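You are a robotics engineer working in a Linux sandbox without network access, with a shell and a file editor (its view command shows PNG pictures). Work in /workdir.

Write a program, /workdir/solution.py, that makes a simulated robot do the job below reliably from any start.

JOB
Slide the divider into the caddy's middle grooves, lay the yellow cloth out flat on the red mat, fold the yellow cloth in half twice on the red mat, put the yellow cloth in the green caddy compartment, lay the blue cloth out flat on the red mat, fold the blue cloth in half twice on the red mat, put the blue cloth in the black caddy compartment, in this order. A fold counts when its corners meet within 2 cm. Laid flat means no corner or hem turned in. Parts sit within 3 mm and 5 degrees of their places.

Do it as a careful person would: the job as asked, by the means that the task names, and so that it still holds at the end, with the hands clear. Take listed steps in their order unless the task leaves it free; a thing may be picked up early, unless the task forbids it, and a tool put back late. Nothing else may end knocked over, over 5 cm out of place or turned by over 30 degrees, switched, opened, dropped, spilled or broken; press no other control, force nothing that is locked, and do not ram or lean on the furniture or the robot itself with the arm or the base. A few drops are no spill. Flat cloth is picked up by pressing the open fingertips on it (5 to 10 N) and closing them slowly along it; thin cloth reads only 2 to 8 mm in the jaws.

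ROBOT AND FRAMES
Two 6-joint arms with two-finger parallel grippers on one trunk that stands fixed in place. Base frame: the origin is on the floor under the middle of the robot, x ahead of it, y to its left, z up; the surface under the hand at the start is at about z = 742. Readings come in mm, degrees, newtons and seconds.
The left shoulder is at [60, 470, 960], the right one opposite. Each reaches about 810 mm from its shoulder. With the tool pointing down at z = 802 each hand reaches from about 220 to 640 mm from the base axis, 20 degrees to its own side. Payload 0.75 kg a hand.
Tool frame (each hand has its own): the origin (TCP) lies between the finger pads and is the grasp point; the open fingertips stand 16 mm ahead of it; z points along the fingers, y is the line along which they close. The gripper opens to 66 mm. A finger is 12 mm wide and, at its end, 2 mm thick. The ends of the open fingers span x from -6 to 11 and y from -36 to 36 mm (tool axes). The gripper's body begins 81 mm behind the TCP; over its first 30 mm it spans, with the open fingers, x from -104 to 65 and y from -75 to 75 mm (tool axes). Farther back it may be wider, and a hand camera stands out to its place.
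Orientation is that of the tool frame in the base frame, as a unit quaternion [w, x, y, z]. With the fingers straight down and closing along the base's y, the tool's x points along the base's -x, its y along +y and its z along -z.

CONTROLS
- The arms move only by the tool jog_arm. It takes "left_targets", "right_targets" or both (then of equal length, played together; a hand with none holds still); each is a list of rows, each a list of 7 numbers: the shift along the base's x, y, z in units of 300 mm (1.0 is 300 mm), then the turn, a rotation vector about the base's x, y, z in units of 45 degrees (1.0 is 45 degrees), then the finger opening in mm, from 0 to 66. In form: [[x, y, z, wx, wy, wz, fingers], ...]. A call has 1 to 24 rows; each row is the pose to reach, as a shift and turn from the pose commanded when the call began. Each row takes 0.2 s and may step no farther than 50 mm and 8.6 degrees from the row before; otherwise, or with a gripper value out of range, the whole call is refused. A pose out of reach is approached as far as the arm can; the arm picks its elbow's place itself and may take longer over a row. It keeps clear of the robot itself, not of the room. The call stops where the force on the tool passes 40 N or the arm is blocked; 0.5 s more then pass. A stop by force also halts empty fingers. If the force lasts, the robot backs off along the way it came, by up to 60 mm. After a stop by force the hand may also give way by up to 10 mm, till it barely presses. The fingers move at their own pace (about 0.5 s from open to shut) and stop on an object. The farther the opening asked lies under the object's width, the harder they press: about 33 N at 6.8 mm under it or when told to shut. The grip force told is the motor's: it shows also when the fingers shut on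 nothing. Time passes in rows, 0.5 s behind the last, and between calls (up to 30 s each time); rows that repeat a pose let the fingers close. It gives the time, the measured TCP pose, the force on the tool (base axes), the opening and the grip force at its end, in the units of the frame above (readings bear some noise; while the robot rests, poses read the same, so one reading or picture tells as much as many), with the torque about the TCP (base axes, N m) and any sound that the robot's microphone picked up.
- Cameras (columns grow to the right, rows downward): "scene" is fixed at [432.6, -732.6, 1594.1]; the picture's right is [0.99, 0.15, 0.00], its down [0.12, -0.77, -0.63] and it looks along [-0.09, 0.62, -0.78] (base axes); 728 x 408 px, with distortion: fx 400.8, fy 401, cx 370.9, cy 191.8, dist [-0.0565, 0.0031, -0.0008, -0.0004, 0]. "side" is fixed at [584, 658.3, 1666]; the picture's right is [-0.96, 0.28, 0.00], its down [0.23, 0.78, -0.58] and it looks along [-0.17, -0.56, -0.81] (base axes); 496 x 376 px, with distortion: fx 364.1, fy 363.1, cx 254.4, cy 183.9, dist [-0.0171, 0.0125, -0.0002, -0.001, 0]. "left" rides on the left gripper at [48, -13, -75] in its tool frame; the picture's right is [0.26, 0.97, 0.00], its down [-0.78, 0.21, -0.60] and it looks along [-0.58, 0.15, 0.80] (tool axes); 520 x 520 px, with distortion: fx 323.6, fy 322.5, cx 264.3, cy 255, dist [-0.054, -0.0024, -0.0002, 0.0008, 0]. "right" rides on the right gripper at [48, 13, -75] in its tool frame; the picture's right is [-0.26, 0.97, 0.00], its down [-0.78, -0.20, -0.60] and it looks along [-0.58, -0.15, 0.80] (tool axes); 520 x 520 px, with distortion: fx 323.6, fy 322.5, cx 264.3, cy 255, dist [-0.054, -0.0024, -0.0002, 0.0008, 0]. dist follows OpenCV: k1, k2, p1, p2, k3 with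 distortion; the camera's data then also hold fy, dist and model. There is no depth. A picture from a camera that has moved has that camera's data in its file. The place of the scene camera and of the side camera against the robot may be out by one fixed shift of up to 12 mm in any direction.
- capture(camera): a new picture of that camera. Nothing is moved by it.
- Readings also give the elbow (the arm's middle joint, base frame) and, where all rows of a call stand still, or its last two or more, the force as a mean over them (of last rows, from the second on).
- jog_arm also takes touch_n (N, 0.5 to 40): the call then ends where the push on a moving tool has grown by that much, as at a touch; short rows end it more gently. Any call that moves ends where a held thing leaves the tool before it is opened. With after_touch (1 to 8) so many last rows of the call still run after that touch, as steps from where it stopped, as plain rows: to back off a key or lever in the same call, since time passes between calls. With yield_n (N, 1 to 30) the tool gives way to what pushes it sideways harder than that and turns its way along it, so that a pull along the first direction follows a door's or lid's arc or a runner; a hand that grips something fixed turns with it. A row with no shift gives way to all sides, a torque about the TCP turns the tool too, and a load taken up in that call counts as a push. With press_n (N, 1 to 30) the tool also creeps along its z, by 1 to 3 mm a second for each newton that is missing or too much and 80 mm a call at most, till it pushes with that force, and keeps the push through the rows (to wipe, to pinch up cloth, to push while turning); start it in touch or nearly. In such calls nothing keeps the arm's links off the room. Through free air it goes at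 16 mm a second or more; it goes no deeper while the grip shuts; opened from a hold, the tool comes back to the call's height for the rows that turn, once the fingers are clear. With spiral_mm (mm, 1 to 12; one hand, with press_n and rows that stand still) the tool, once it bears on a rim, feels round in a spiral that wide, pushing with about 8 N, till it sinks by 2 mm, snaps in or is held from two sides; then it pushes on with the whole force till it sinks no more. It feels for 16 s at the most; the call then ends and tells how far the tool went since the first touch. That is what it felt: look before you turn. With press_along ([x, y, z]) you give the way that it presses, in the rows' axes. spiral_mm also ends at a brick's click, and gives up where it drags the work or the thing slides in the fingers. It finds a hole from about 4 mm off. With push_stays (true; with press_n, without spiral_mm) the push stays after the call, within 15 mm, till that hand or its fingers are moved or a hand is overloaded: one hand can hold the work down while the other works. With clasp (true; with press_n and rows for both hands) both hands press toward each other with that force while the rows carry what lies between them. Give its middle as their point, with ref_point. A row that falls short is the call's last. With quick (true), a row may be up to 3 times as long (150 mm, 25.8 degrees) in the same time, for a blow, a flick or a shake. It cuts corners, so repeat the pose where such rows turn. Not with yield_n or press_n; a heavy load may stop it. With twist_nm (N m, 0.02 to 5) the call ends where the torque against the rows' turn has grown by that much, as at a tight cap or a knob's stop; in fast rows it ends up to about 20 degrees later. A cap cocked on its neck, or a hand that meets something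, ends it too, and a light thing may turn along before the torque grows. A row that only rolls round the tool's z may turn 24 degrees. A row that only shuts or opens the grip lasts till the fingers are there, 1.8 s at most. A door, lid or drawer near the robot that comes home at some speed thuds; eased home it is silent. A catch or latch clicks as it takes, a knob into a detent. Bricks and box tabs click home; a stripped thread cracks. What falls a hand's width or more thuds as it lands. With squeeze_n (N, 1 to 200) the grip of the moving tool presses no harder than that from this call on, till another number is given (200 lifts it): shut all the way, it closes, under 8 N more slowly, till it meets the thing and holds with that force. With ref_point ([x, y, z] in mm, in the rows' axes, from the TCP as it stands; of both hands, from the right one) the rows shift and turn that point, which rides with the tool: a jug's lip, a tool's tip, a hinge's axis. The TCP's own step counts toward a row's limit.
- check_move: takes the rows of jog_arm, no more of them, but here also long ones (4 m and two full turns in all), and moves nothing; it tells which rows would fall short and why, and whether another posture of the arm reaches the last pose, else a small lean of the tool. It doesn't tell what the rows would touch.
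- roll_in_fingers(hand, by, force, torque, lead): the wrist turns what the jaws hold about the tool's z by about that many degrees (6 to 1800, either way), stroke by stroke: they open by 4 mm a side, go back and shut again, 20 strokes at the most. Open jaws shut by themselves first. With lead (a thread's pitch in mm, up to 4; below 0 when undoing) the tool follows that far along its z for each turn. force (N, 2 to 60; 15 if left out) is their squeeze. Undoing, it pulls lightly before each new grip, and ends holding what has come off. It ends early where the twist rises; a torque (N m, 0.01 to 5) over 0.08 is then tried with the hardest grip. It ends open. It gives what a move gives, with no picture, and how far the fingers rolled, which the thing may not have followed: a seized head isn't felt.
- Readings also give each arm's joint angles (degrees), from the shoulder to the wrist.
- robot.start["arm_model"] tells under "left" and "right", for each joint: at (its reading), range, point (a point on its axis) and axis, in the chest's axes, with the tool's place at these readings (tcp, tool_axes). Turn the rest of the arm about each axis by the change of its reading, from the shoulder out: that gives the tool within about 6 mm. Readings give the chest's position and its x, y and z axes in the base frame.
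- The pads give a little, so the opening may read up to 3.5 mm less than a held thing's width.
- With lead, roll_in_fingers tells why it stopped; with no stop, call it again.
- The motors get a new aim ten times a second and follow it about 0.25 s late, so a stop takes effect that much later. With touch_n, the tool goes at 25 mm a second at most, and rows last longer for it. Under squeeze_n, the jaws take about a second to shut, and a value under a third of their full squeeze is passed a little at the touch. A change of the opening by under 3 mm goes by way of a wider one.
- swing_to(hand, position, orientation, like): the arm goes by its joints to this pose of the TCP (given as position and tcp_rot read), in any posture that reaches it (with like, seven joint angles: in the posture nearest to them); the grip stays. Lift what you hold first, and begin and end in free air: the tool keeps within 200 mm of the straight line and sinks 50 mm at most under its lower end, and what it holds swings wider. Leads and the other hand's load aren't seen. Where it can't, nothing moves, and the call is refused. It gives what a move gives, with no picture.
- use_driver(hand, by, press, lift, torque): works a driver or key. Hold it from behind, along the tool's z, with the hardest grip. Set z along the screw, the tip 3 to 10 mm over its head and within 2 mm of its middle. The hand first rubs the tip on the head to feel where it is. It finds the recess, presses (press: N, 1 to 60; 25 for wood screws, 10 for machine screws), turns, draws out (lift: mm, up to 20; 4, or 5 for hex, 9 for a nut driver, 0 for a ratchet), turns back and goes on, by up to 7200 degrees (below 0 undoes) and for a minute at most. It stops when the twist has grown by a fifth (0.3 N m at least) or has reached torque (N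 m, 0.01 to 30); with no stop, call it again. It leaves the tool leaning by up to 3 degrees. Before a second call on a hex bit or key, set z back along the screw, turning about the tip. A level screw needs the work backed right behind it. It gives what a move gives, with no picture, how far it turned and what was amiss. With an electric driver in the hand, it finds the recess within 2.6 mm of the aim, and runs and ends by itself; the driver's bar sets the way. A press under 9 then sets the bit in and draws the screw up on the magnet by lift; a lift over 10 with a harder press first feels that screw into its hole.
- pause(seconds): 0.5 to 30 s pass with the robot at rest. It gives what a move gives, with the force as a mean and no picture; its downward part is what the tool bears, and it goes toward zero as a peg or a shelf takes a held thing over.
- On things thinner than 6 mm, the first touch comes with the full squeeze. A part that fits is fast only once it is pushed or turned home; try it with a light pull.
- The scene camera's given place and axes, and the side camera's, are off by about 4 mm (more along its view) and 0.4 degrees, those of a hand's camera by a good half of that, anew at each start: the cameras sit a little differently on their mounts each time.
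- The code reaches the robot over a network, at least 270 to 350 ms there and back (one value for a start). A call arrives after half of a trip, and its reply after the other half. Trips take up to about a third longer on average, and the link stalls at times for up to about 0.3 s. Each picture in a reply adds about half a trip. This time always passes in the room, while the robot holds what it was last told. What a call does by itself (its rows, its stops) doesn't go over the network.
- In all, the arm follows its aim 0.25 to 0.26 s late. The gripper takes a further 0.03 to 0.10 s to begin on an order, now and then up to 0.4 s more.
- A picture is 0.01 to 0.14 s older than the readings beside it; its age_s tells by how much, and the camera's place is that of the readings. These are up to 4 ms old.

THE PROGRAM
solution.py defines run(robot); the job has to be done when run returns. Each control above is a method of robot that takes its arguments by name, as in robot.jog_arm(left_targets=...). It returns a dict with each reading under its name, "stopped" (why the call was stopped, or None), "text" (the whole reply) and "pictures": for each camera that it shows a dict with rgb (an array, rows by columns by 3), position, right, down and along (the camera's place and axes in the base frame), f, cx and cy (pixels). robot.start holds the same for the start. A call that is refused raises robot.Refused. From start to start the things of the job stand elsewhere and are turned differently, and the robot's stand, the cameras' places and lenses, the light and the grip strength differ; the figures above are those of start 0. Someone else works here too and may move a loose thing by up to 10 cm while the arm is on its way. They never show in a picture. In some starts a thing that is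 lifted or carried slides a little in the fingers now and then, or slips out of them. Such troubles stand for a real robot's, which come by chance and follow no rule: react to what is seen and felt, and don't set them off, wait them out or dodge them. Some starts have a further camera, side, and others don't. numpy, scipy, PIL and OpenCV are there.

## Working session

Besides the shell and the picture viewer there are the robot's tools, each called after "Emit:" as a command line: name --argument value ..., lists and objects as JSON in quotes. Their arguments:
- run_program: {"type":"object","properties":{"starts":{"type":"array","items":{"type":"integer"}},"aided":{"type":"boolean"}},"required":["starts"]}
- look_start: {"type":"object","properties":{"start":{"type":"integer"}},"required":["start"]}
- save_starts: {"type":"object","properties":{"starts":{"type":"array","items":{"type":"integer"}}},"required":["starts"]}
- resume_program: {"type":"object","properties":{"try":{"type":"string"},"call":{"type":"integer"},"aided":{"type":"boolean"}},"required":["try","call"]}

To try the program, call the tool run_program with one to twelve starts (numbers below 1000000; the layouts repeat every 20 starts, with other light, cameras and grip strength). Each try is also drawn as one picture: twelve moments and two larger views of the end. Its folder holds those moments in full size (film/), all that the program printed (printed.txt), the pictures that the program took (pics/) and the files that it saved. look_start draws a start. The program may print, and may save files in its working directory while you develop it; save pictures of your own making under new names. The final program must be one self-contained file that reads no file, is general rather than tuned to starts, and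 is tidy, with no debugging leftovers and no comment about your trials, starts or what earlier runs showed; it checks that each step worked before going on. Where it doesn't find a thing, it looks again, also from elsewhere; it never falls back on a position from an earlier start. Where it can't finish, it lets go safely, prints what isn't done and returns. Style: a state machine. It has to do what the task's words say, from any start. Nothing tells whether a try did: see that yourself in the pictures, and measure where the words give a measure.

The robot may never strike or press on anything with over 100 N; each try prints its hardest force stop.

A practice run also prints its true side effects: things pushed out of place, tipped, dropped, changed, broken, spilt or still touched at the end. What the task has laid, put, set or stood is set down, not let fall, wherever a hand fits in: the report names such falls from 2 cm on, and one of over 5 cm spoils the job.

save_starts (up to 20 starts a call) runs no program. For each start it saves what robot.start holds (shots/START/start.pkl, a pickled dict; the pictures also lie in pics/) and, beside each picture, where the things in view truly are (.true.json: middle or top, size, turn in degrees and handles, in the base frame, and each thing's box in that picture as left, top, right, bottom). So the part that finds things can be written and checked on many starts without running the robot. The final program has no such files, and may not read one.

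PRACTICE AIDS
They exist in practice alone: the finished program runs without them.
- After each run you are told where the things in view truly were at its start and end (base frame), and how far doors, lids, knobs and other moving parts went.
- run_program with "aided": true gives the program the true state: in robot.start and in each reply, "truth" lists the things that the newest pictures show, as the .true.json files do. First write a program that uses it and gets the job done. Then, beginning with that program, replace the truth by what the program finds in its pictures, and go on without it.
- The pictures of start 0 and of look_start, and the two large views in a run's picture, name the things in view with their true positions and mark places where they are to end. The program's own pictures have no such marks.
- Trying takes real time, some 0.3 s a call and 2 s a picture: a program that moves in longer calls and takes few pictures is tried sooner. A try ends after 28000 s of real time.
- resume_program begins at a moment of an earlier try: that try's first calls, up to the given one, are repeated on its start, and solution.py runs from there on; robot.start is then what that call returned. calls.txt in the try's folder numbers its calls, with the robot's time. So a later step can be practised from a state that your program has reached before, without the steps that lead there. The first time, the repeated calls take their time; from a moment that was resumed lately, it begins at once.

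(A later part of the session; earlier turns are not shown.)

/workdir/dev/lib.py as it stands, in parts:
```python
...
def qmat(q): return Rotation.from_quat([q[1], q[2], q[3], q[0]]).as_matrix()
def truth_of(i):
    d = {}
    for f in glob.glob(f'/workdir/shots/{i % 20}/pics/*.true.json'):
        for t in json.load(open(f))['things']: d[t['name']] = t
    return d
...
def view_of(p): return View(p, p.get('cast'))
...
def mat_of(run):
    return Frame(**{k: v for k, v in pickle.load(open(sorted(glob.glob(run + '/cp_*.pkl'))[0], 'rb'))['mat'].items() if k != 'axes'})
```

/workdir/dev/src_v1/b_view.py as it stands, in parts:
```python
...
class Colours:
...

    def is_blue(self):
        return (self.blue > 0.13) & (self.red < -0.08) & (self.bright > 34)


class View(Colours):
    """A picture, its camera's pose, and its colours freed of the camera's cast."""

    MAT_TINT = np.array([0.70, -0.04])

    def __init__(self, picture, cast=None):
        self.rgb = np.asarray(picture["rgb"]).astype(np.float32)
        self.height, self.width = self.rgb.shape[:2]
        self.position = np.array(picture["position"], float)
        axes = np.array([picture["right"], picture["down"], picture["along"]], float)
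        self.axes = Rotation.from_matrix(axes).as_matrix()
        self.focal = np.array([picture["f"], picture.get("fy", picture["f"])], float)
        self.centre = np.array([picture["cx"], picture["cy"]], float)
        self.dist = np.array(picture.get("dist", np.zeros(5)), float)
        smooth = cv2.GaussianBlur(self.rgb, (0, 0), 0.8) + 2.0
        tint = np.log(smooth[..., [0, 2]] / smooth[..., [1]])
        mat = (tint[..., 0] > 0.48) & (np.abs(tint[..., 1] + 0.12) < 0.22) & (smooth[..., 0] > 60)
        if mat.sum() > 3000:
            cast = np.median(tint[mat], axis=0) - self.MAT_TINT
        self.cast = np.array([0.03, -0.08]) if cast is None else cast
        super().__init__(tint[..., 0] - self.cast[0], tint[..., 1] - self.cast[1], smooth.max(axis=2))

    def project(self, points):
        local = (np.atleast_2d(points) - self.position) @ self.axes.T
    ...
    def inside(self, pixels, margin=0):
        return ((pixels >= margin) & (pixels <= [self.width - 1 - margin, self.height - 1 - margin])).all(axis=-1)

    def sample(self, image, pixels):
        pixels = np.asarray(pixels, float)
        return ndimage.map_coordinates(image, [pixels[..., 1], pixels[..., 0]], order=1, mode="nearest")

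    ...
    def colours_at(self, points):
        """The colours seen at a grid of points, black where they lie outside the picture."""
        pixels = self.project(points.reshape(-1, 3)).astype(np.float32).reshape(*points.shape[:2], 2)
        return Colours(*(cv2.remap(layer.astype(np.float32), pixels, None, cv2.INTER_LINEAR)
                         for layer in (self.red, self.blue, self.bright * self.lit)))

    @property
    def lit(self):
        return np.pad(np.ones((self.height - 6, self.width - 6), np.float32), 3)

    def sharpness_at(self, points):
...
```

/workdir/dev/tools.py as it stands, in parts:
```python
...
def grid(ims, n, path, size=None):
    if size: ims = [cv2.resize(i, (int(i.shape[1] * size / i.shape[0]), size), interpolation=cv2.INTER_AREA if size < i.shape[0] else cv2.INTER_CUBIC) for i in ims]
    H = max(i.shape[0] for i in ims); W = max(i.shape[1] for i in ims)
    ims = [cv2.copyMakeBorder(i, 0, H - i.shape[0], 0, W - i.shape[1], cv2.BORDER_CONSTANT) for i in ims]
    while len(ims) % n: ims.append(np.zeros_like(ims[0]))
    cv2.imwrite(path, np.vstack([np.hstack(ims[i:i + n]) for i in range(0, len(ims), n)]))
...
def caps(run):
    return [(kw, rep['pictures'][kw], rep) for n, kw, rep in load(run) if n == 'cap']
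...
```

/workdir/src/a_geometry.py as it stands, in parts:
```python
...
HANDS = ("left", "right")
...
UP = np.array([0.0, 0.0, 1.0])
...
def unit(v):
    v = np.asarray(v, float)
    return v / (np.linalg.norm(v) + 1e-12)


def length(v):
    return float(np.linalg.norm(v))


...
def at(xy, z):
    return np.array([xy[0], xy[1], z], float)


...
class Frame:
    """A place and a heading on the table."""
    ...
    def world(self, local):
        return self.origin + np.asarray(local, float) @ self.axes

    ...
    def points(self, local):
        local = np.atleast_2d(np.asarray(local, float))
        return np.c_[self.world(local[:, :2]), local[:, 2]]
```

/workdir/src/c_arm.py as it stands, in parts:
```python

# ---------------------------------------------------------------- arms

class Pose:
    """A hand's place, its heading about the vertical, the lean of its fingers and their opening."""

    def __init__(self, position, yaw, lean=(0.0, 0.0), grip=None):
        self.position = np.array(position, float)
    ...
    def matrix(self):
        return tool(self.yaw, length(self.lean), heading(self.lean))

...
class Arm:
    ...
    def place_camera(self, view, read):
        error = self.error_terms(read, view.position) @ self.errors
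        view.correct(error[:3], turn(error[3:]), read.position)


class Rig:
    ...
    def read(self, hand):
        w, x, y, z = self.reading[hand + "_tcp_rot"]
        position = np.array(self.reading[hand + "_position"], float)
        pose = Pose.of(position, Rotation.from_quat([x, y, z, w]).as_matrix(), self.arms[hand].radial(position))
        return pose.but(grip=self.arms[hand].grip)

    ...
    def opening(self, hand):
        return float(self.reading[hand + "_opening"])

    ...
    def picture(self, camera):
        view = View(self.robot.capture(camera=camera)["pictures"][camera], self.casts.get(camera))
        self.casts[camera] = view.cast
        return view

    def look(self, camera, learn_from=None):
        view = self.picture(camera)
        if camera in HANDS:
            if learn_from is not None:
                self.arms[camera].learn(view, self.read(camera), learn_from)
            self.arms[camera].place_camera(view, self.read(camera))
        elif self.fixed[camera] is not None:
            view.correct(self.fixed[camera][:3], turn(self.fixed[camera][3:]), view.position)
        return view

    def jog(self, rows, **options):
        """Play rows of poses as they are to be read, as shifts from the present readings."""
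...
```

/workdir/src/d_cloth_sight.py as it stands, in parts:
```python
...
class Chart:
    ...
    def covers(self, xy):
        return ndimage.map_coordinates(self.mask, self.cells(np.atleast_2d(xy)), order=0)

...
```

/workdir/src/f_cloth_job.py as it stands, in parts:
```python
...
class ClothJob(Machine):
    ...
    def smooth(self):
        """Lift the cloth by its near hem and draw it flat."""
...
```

View /workdir/pics/o.png

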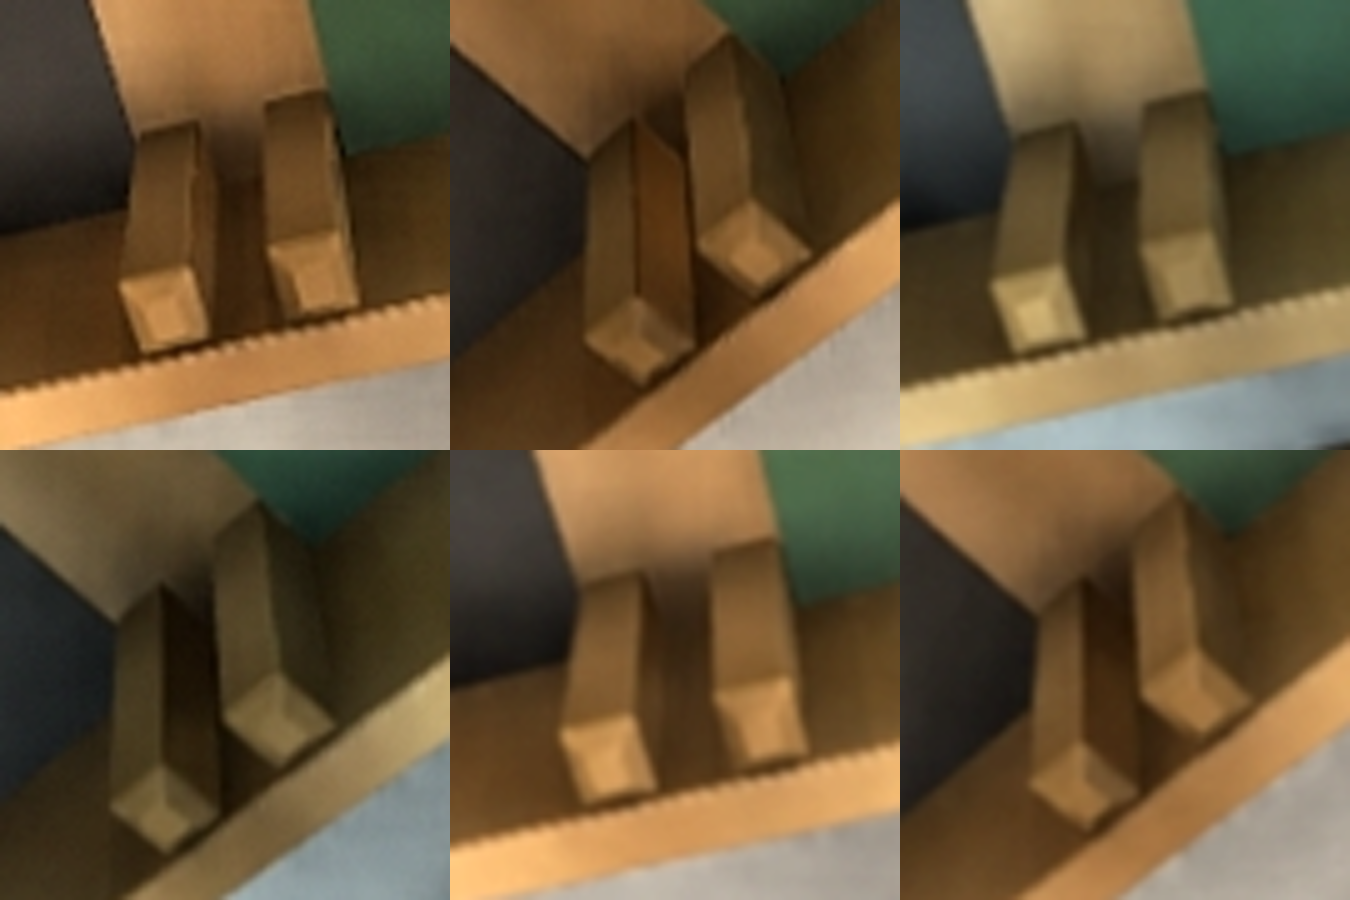

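```bash
cd /workdir/dev; rm -f ../pics/o.png; cat > dv1.py <<'E'
from lib import *
KS=(0,1,2,12,14,15,16,17)
def shots(k):
    run='/workdir/runs/014_start%d'%k
    return mat_of(run),{r['tag'].split()[-1]:view_of(p) for kk,p,r in caps(run) if kk=='right' and len(r['tag'].split())>1}
if __name__=='__main__':
  ims=[]
  for k in KS:
    mat,vs=shots(k); T=truth_of(k); off=mat.origin-T['red mat']['top'][:2]; d=T['divider']; D=Frame(np.array(d['centre'][:2])+off,d['yaw']); C=Frame(mat.world([5,-405]),mat.yaw)
    def col(v,P):
        px=v.project(P); px=px[v.inside(px,4)]; return '(%.2f %.2f %3.0f)'%tuple(np.median(v.sample(l,px)) for l in (v.red,v.blue,v.bright))
    L=np.linspace(-90,90,20)
    v=vs['div90']; w=vs['over90']; m=vs['mid90']
    print(k,'top',col(v,D.points([[x,0,795] for x in L])),'side',col(w,D.points([[x,-3,780] for x in L[12:]])),'strip',col(m,C.points([[0,y,746] for y in L])),'wall',col(m,C.points([[x,101,765] for x in L])),'green',col(m,C.points([[-60,y,747] for y in L[:10]])),'black',col(m,C.points([[60,y,747] for y in L])),'table',col(w,C.points([[x,-125,740] for x in L])),v.cast)
    for v in (vs['over90'],vs['div90']):
        im=v.rgb[:,:,::-1].astype(np.uint8).copy()
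        im[(v.red>0.44)&(v.blue<-0.3)&(v.blue>-0.85)&(v.red+0.5*v.blue>0.17)&(v.bright>30)]=(255,0,255)
        im[(v.red<-0.17)&(v.blue<-0.1)&(v.bright>35)]=(0,255,0)
        ims.append(im[:360])
  grid(ims[:12],4,'/workdir/pics/o.png',280)
E
python3 dv1.py
```

```text
0 top (0.34 -0.23 136) side (0.44 -0.43  76) strip (0.24 -0.37 181) wall (0.31 -0.65  61) green (-0.30 -0.26  97) black (0.04 -0.02  71) table (0.02 -0.02 154) [ 0.05 -0.09]
1 top (0.34 -0.23 117) side (0.50 -0.57  55) strip (0.25 -0.36 175) wall (0.30 -0.61  59) green (-0.31 -0.26 109) black (0.04 -0.01  76) table (0.02 -0.02 142) [-0.11  0.03]
2 top (0.35 -0.22 132) side (0.50 -0.50  83) strip (0.24 -0.36 188) wall (0.30 -0.58  78) green (-0.29 -0.25 105) black (0.04 -0.02  71) table (0.02 -0.02 157) [ 0.03 -0.06]
12 top (0.30 -0.20 131) side (0.54 -0.62 105) strip (0.25 -0.38 196) wall (0.31 -0.60  83) green (-0.28 -0.24 112) black (0.04 -0.02  78) table (0.03 -0.03 176) [ 0.02 -0.12]
14 top (0.35 -0.23 127) side (0.52 -0.55  70) strip (0.25 -0.35 189) wall (0.32 -0.65  63) green (-0.28 -0.26 106) black (0.05 -0.02  72) table (0.02 -0.02 144) [-0.02 -0.05]
15 top (0.36 -0.24 144) side (0.45 -0.45  73) strip (0.25 -0.35 191) wall (0.32 -0.61  65) green (-0.30 -0.26 103) black (0.05 -0.01  72) table (0.02 -0.02 134) [-0.01 -0.03]
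16 top (0.35 -0.24 129) side (0.51 -0.51  68) strip (0.24 -0.36 181) wall (0.32 -0.65  62) green (-0.30 -0.26  97) black (0.05 -0.02  70) table (0.02 -0.02 157) [ 0.03 -0.05]
17 top (0.34 -0.23 141) side (0.51 -0.56  71) strip (0.25 -0.35 207) wall (0.33 -0.67  67) green (-0.28 -0.26 116) black (0.05 -0.02  83) table (0.03 -0.02 171) [ 0.02 -0.06]
```

View /workdir/pics/o.png

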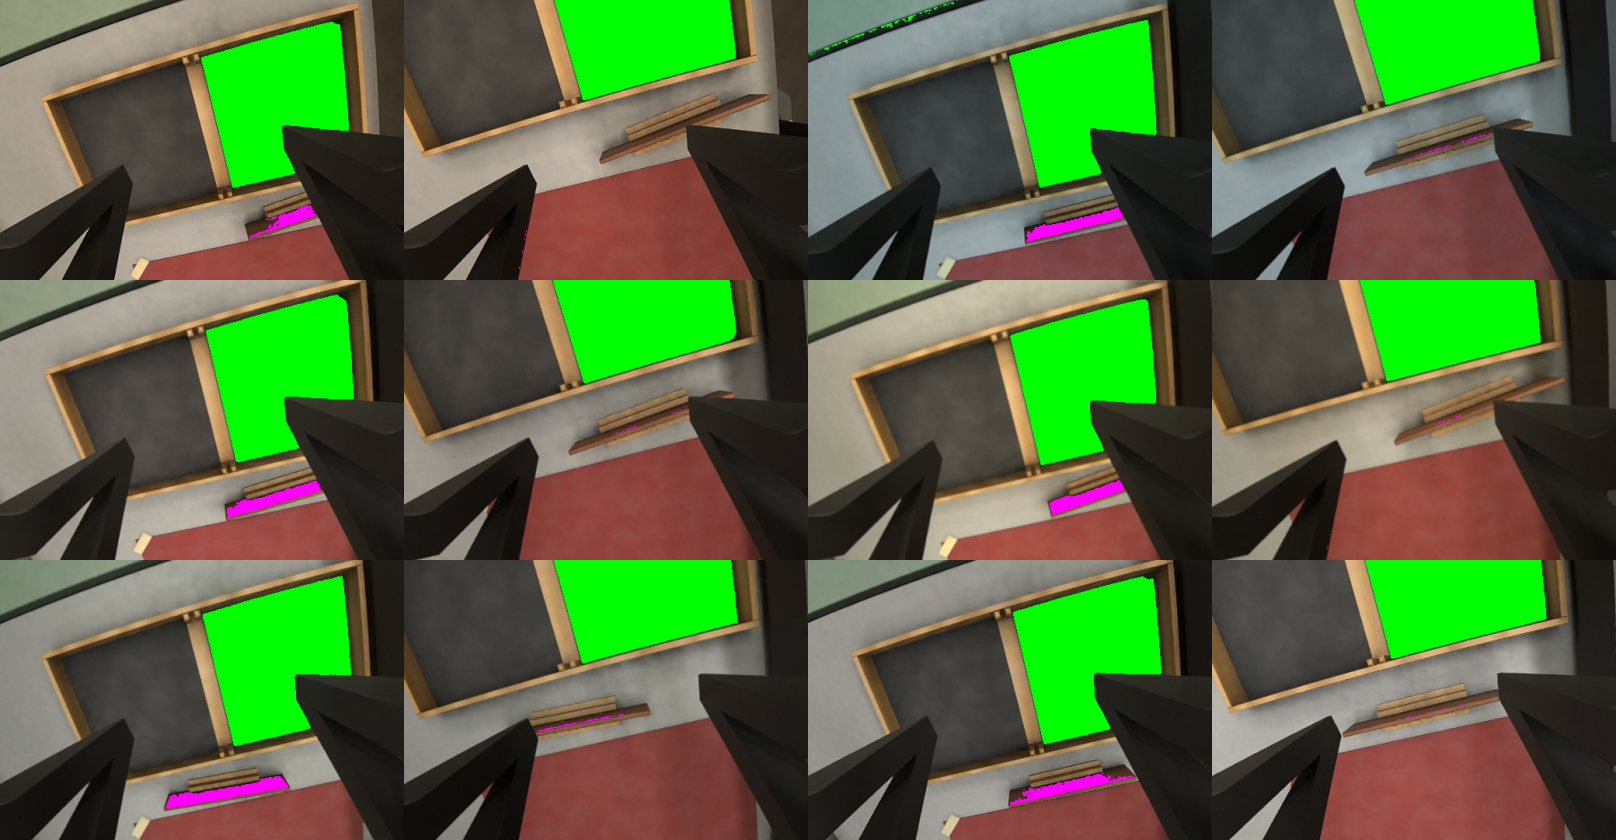

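```bash
cd /workdir; python3 - <<'E'
import re
p='src/b_view.py'; s=open(p).read()
s=s.replace('''    def is_blue(self):
        return (self.blue > 0.13) & (self.red < -0.08) & (self.bright > 34)
''','''    def is_blue(self):
        return (self.blue > 0.13) & (self.red < -0.08) & (self.bright > 34)

    def is_green(self):
        return (self.red < -0.17) & (self.blue < -0.1) & (self.bright > 35)

    def is_brown(self, low, high):
        """Whether the hue lies in a range, on a scale from red at 0 to yellow at 1."""
        red, blue = np.exp(self.red), np.exp(self.blue)
        hue = (1 - blue) / np.maximum(red - blue, 1e-3)
        return (hue > low) & (hue < high) & (self.red - self.blue > 0.3) & (self.bright > 30)
''')
s=s.replace('''        super().__init__(tint[..., 0] - self.cast[0], tint[..., 1] - self.cast[1], smooth.max(axis=2))
''','''        super().__init__(tint[..., 0] - self.cast[0], tint[..., 1] - self.cast[1], smooth.max(axis=2))
        self.clear = np.pad(np.ones((self.height - 6, self.width - 6), np.uint8), 3)
''')
s=s.replace('''        """The colours seen at a grid of points, black where they lie outside the picture."""''','''        """The colours seen at a grid of points, black where the picture does not show them."""''')
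s=s.replace('''self.bright * self.lit)))

    @property
    def lit(self):
        return np.pad(np.ones((self.height - 6, self.width - 6), np.float32), 3)
''','''self.bright * self.clear)))

    def blank_out(self, points):
        """Disregard the part of the picture that a convex body with these corners covers."""
        local = (points - self.position) @ self.axes.T
        pixels = local[:, :2] / np.maximum(local[:, 2:], 3) * self.focal + self.centre
        cv2.fillConvexPoly(self.clear, cv2.convexHull(np.clip(pixels, -3000, 3000).astype(np.int32)), 0)

    def edge_offsets(self, pixels, outward):
        """How far outward from these pixels, to a fraction, one colour gives way to another."""
        steps = np.arange(-3.5, 3.6, 0.5)
        line = pixels[:, None] + steps[None, :, None] * outward[:, None]
        colours = np.stack([self.sample(self.rgb[..., k], line) for k in range(3)], axis=-1)
        inner = colours[:, :2].mean(axis=1, keepdims=True)
        change = colours[:, -2:].mean(axis=1, keepdims=True) - inner
        share = ((colours - inner) * change).sum(axis=-1) / np.maximum((change ** 2).sum(axis=-1), 100)
        return steps[-1] + 0.25 - 0.5 * np.clip(share, 0, 1).sum(axis=1)
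''')
open(p,'w').write(s)
p='src/c_arm.py'; s=open(p).read()
s=s.replace('''            self.arms[camera].place_camera(view, self.read(camera))
''','''            self.arms[camera].place_camera(view, self.read(camera))
            pose = self.pose(camera)
            for part in FINGER_PARTS + [0, self.opening(camera) / 2, 0]:
                for side in (1, -1):
                    view.blank_out(pose.position + part * [1, side, 1] @ pose.matrix.T)
''')
s=s.replace('''# ---------------------------------------------------------------- arms
''','''# ---------------------------------------------------------------- arms

FINGER_PARTS = np.array([[(x, y, z) for z, xs, ys in part for x in xs for y in ys] for part in (
    ((17, (-8, 9), (-1.5, 4)), (-50, (-18, 24), (-1, 30))), ((-32, (-15, 21), (8, 60)), (-62, (-20, 26), (0, 60))))])

''')
open(p,'w').write(s)
E
cat > src/d2_wood_sight.py <<'E'


# ---------------------------------------------------------------- the caddy and the divider as seen

class Block(Frame):
    """A wooden thing with an oblong top, placed by fitting its edges to pictures.

    Its x runs along its length. Rise and slope tell how far its top is off its usual height.
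    """

    HALF = TOP = HUES = LOOSENESS = None
    LOW = np.array([150.0, -760.0])
    CELL, CELLS = 3.0, (210, 340)

    def __init__(self, numbers):
        super().__init__(numbers[:2], numbers[2])
        self.numbers = np.array(numbers, float)
        self.rise, self.slope = numbers[3:]

    def points(self, local):
        return super().points(local) + UP * (self.rise + local[:, :1] * math.tan(math.radians(self.slope)))

    def edges(self, camera):
        """Pieces of the outline as a camera at that place sees it: two ends and the way outward."""
        for axis in (0, 1):
            for sign in (1, -1):
                if sign * camera[axis] < self.HALF[axis] + 4:
                    outward, along = sign * np.eye(2)[axis], np.eye(2)[1 - axis] * (self.HALF - 1.5)
                    yield at(outward * self.HALF - along, self.TOP), at(outward * self.HALF + along, self.TOP), outward

    @classmethod
    def search(cls, views):
        """The place where the shape of the top best matches the colour seen at its height."""
        cells = np.stack(np.meshgrid(*map(np.arange, cls.CELLS), indexing="ij"), axis=-1)
        points = np.concatenate([cls.LOW + cls.CELL * cells, np.full((*cls.CELLS, 1), cls.TOP)], axis=-1)
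        seen = [view.colours_at(points) for view in views]
        share = sum(one.is_brown(*cls.HUES) for one in seen) / np.maximum(sum(one.bright > 0 for one in seen), 1)
        reach = np.arange(-85, 86) * cls.CELL
        offsets = np.stack(np.meshgrid(reach, reach, indexing="ij"), axis=-1)
        matches = []
        for yaw in np.arange(-90, 90, 3.0):
            depth = (cls.HALF - np.abs(Frame((0, 0), yaw).local(offsets))).min(axis=-1)
            rim, around = (depth > -0.5) & (depth < 7), (depth < -2) & (depth > -12)
            match = cv2.filter2D(share ** 2, -1, rim / rim.sum() - 0.5 * around / around.sum())
            matches.append((match.max(), *(cls.LOW + cls.CELL * cells.reshape(-1, 2)[match.argmax()]), yaw))
        return cls([*max(matches)[1:], 0, 0])

    def marks(self, view, member, reach):
        """Points of the outline, where the picture shows them, and the way outward in the picture."""
        pieces = [(np.linspace(start, end, max(3, int(length(end - start) / 5))), unit(end - start), outward)
                  for start, end, outward in self.edges(self.local(view.position))]
        local = np.vstack([spots for spots, _, _ in pieces])
        pixels = view.project(self.points(local))
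        along, aside = (view.project(self.points(np.vstack(moved))) - pixels for moved in zip(*(
            (spots + way, spots + at(outward, 0)) for spots, way, outward in pieces)))
        outward = along[:, ::-1] * [1, -1] / (np.linalg.norm(along, axis=1, keepdims=True) + 1e-9)
        outward *= np.sign((outward * aside).sum(axis=1, keepdims=True))
        steps = np.arange(-reach - 4, reach + 5)
        line = pixels[:, None] + steps[None, :, None] * outward[:, None]
        fall = ndimage.correlate1d(view.sample(member, line), [1, 1, 1, 0, -1, -1, -1], axis=1) / 3
        fall *= ndimage.minimum_filter1d(view.sample(view.clear, line), 9, axis=1)
        best = np.argmax((fall - 0.3 * np.abs(steps) / reach)[:, 4:-4], axis=1) + 4
        rows = np.arange(len(line))
        found, shown = fall[rows, best] > 0.6, view.sample(view.clear, pixels) > 0
        edge = line[rows, best]
        edge += view.edge_offsets(edge, outward)[:, None] * outward
        return local[found], edge[found], outward[found], int(shown.sum())

    def fitted(self, views):
        """The thing as the pictures show it near here, or None."""
        members = [view.is_brown(*self.HUES).astype(np.float32) for view in views]
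        block, prior = self, 1 / np.array([50, 50, 20, *self.LOOSENESS])
        for reach in (18, 10, 5, 3, 3):
            marks = [block.marks(view, member, reach) for view, member in zip(views, members)]

            def misses(numbers):
                return np.concatenate([((view.project(type(self)(numbers).points(local)) - edge) * outward).sum(axis=1)
                                       for view, (local, edge, outward, _) in zip(views, marks)])

            if len(misses(block.numbers)) < 20:
                return None
            block = type(self)(optimize.least_squares(
                lambda x: np.r_[misses(x), (x - np.r_[self.numbers[:3], 0, 0]) * prior], block.numbers,
                loss="cauchy", f_scale=reach / 4).x)
        good = np.abs(misses(block.numbers)) < 1.2
        return block if good.sum() > 0.5 * sum(mark[3] for mark in marks) else None

    @classmethod
    def find(cls, views, near=None):
        return near and near.fitted(views) or cls.search(views).fitted(views)


class Caddy(Block):
    HALF, TOP, HUES, LOOSENESS = np.array([212.0, 107.0]), 782.0, (0.43, 0.66), (0.05, 0.01)
    FLOOR, STRIP, COMPARTMENT = 747.0, 12.0, 108.0

    def edges(self, camera):
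        yield from super().edges(camera)
        for side in (1, -1):
            yield at((side * self.STRIP, -75), self.FLOOR), at((side * self.STRIP, 75), self.FLOOR), (side, 0)

    def greenness(self, views, side):
        spots = np.stack(np.meshgrid(side * np.arange(20, 200, 3), np.arange(-92, 92, 3), self.FLOOR), axis=-1)
        points = self.points(spots.reshape(-1, 3)).reshape(*spots.shape[:2], 3)
        return sum(view.colours_at(points).is_green().sum() for view in views)


class Divider(Block):
    HALF, TOP, HUES, LOOSENESS = np.array([99.5, 3.0]), 795.0, (0.2, 0.44), (20.0, 10.0)
    HEIGHT = 50.0

    def edges(self, camera):
        yield from super().edges(camera)
        for end in (1, -1):
            if end * camera[0] < self.HALF[0] and abs(camera[1]) > 40:
                corner = self.HALF * [end, np.sign(camera[1])]
                yield at(corner, self.TOP - 2), at(corner, self.TOP - 40), (end, 0)
E
cat >> dev/lib.py <<'E'
def hand_view(p, r, hand):
    v = view_of(p); rd = r['reading']; raw = View(dict(p, **p['raw']))
    R = v.axes.T @ raw.axes; pos = v.position + R @ (np.array(rd[hand + '_position']) - raw.position); M = R @ qmat(rd[hand + '_tcp_rot'])
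    for part in FINGER_PARTS + [0, rd[hand + '_opening'] / 2 - 1, 0]:
        for side in (1, -1): v.blank_out(pos + part * [1, side, 1] @ M.T)
    return v
def any_view(k, p, r): return hand_view(p, r, k) if k in HANDS else view_of(p)
E
cd dev; cat > dv2.py <<'E'
from lib import *
import time
KS=(0,1,2,12,14,15,16,17)
for k in KS:
    run='/workdir/runs/014_start%d'%k; mat=mat_of(run)
    vs={(r['tag'].split()[-1] if kk=='right' else kk):any_view(kk,p,r) for kk,p,r in caps(run) if len(r['tag'].split())>1}
    T=truth_of(k); d=T['divider']; tm=np.array(T['red mat']['top'][:2])
    D=np.r_[mat.world(np.array(d['centre'][:2])-tm),d['yaw']+mat.yaw,0,0]; C=np.r_[mat.world([5,-405]),mat.yaw,0,0]
    t=time.time(); out=[]
    for n in ('over0','over90','mid90','mid-90','scene'):
        c=Caddy.find([vs[n]]); out.append('%s'%(None if c is None else (c.numbers-C)[:3].round(1)))
    print(k,'caddy',*out,'%.1fs'%(time.time()-t)); out=[]
    for ns in (('over0','div90'),('over90','div90'),('div90',),('scene',)):
        c=Divider.find([vs[n] for n in ns]); out.append('%s'%(None if c is None else (c.numbers-D).round(1)))
    print('   divider',*out)
E
python3 dv2.py | sed 's/  */ /g'
```

```text
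0 caddy [-1.3 -1.1 -0.1] [-1.4 0.2 0. ] [-1.1 0.6 -0. ] None [ 0.5 -7. 0.3] 6.4s
 divider [-1.4 -0.6 0.1 2.2 2.9] [-0.5 0.2 0.5 -0.8 0.3] [ 0.3 0.4 0.7 -1. -0.9] [-0.3 -1.5 -1.4 -5.6 1.1]
1 caddy [ 1.7 -1.3 -0. ] [ 1.4 -0.1 -0. ] [ 2.2 0. -0.1] None [ 0.2 -7.6 0.2] 6.3s
 divider [ 4.3 0.2 0.9 1.3 -6.3] [30.1 2.9 -0.1 -7.8 -2.4] [31.7 1.2 -0.6 0.1 -0.1] [ 0.2 -6.6 2.1 -0.4 -0.9]
2 caddy [ 0.5 -1.3 0. ] [-0.2 -0. 0. ] [ 0.4 -0.1 0. ] None [-4.1 5.6 0. ] 4.7s
 divider [ 1. 0.8 0.1 -0.7 -0.7] [ 0.1 1.2 -0.4 -2.2 0.5] [ 2.7 1.8 0.2 -1.6 -3.9] [ 3.9 5.7 2.5 -1. 1.2]
12 caddy [ 2.1 1.1 -0.1] [ 1.3 -0. -0.1] [ 2.2 -0.1 -0.1] None [-0.2 -6. 0. ] 4.8s
 divider [ 8.5 2.5 1.9 -8.6 -15.8] [ 1. -1.2 0.3 -0.8 -0.9] [-2.2 -2.3 -0.7 1.3 4.7] None
14 caddy [ 1.6 0.4 -0. ] [0.6 0.5 0. ] [ 0.7 0.5 -0. ] None [-1.3 -6.7 0. ] 6.1s
 divider [ -0.9 3.3 -1.2 -10.1 7.8] [ 0.8 1.1 0.5 -1.7 -1.6] [-29. 2. 0.3 0.2 0. ] [ 1.2 -1.9 0.2 -0.8 -0.1]
15 caddy [-0.6 -1. 0. ] [-1. -0. 0.] [-0.6 0.3 0. ] None [-0.1 -7.1 0.2] 6.2s
 divider [ 2. -0.8 2. 8.3 -8.6] [-1.3 1.1 0. -0.3 0.5] [-1.3 0.9 0.1 0.9 0.2] [-0.9 -0.7 -2.9 -6.3 4. ]
16 caddy [ 0.9 -1.5 0. ] [ 0.5 -0.1 -0. ] [ 1.4 -0. 0. ] None [-0.4 7.8 0.1] 5.9s
 divider [ 1.9 0.4 -0.1 -0.9 -2. ] [ 1.2 0.7 -0.2 -3. -1.8] [ 0.6 0.5 -0.5 -0.6 -0.1] [ 2.6 -7.6 -7.6 1.9 1.1]
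17 caddy [ 2.7 -0.3 -0.1] [ 1.6 -0.1 -0. ] [ 2. 0.5 -0. ] None [ 0.2 -6.4 0.1] 3.7s
 divider [ 3. 0.7 -0.4 -2.7 -2. ] [ 1.7 1.1 -1. -4.9 1. ] [ 0.7 0.3 -0.8 -0.9 -0.1] [39.3 -6.8 2.1 2. 1.3]
```

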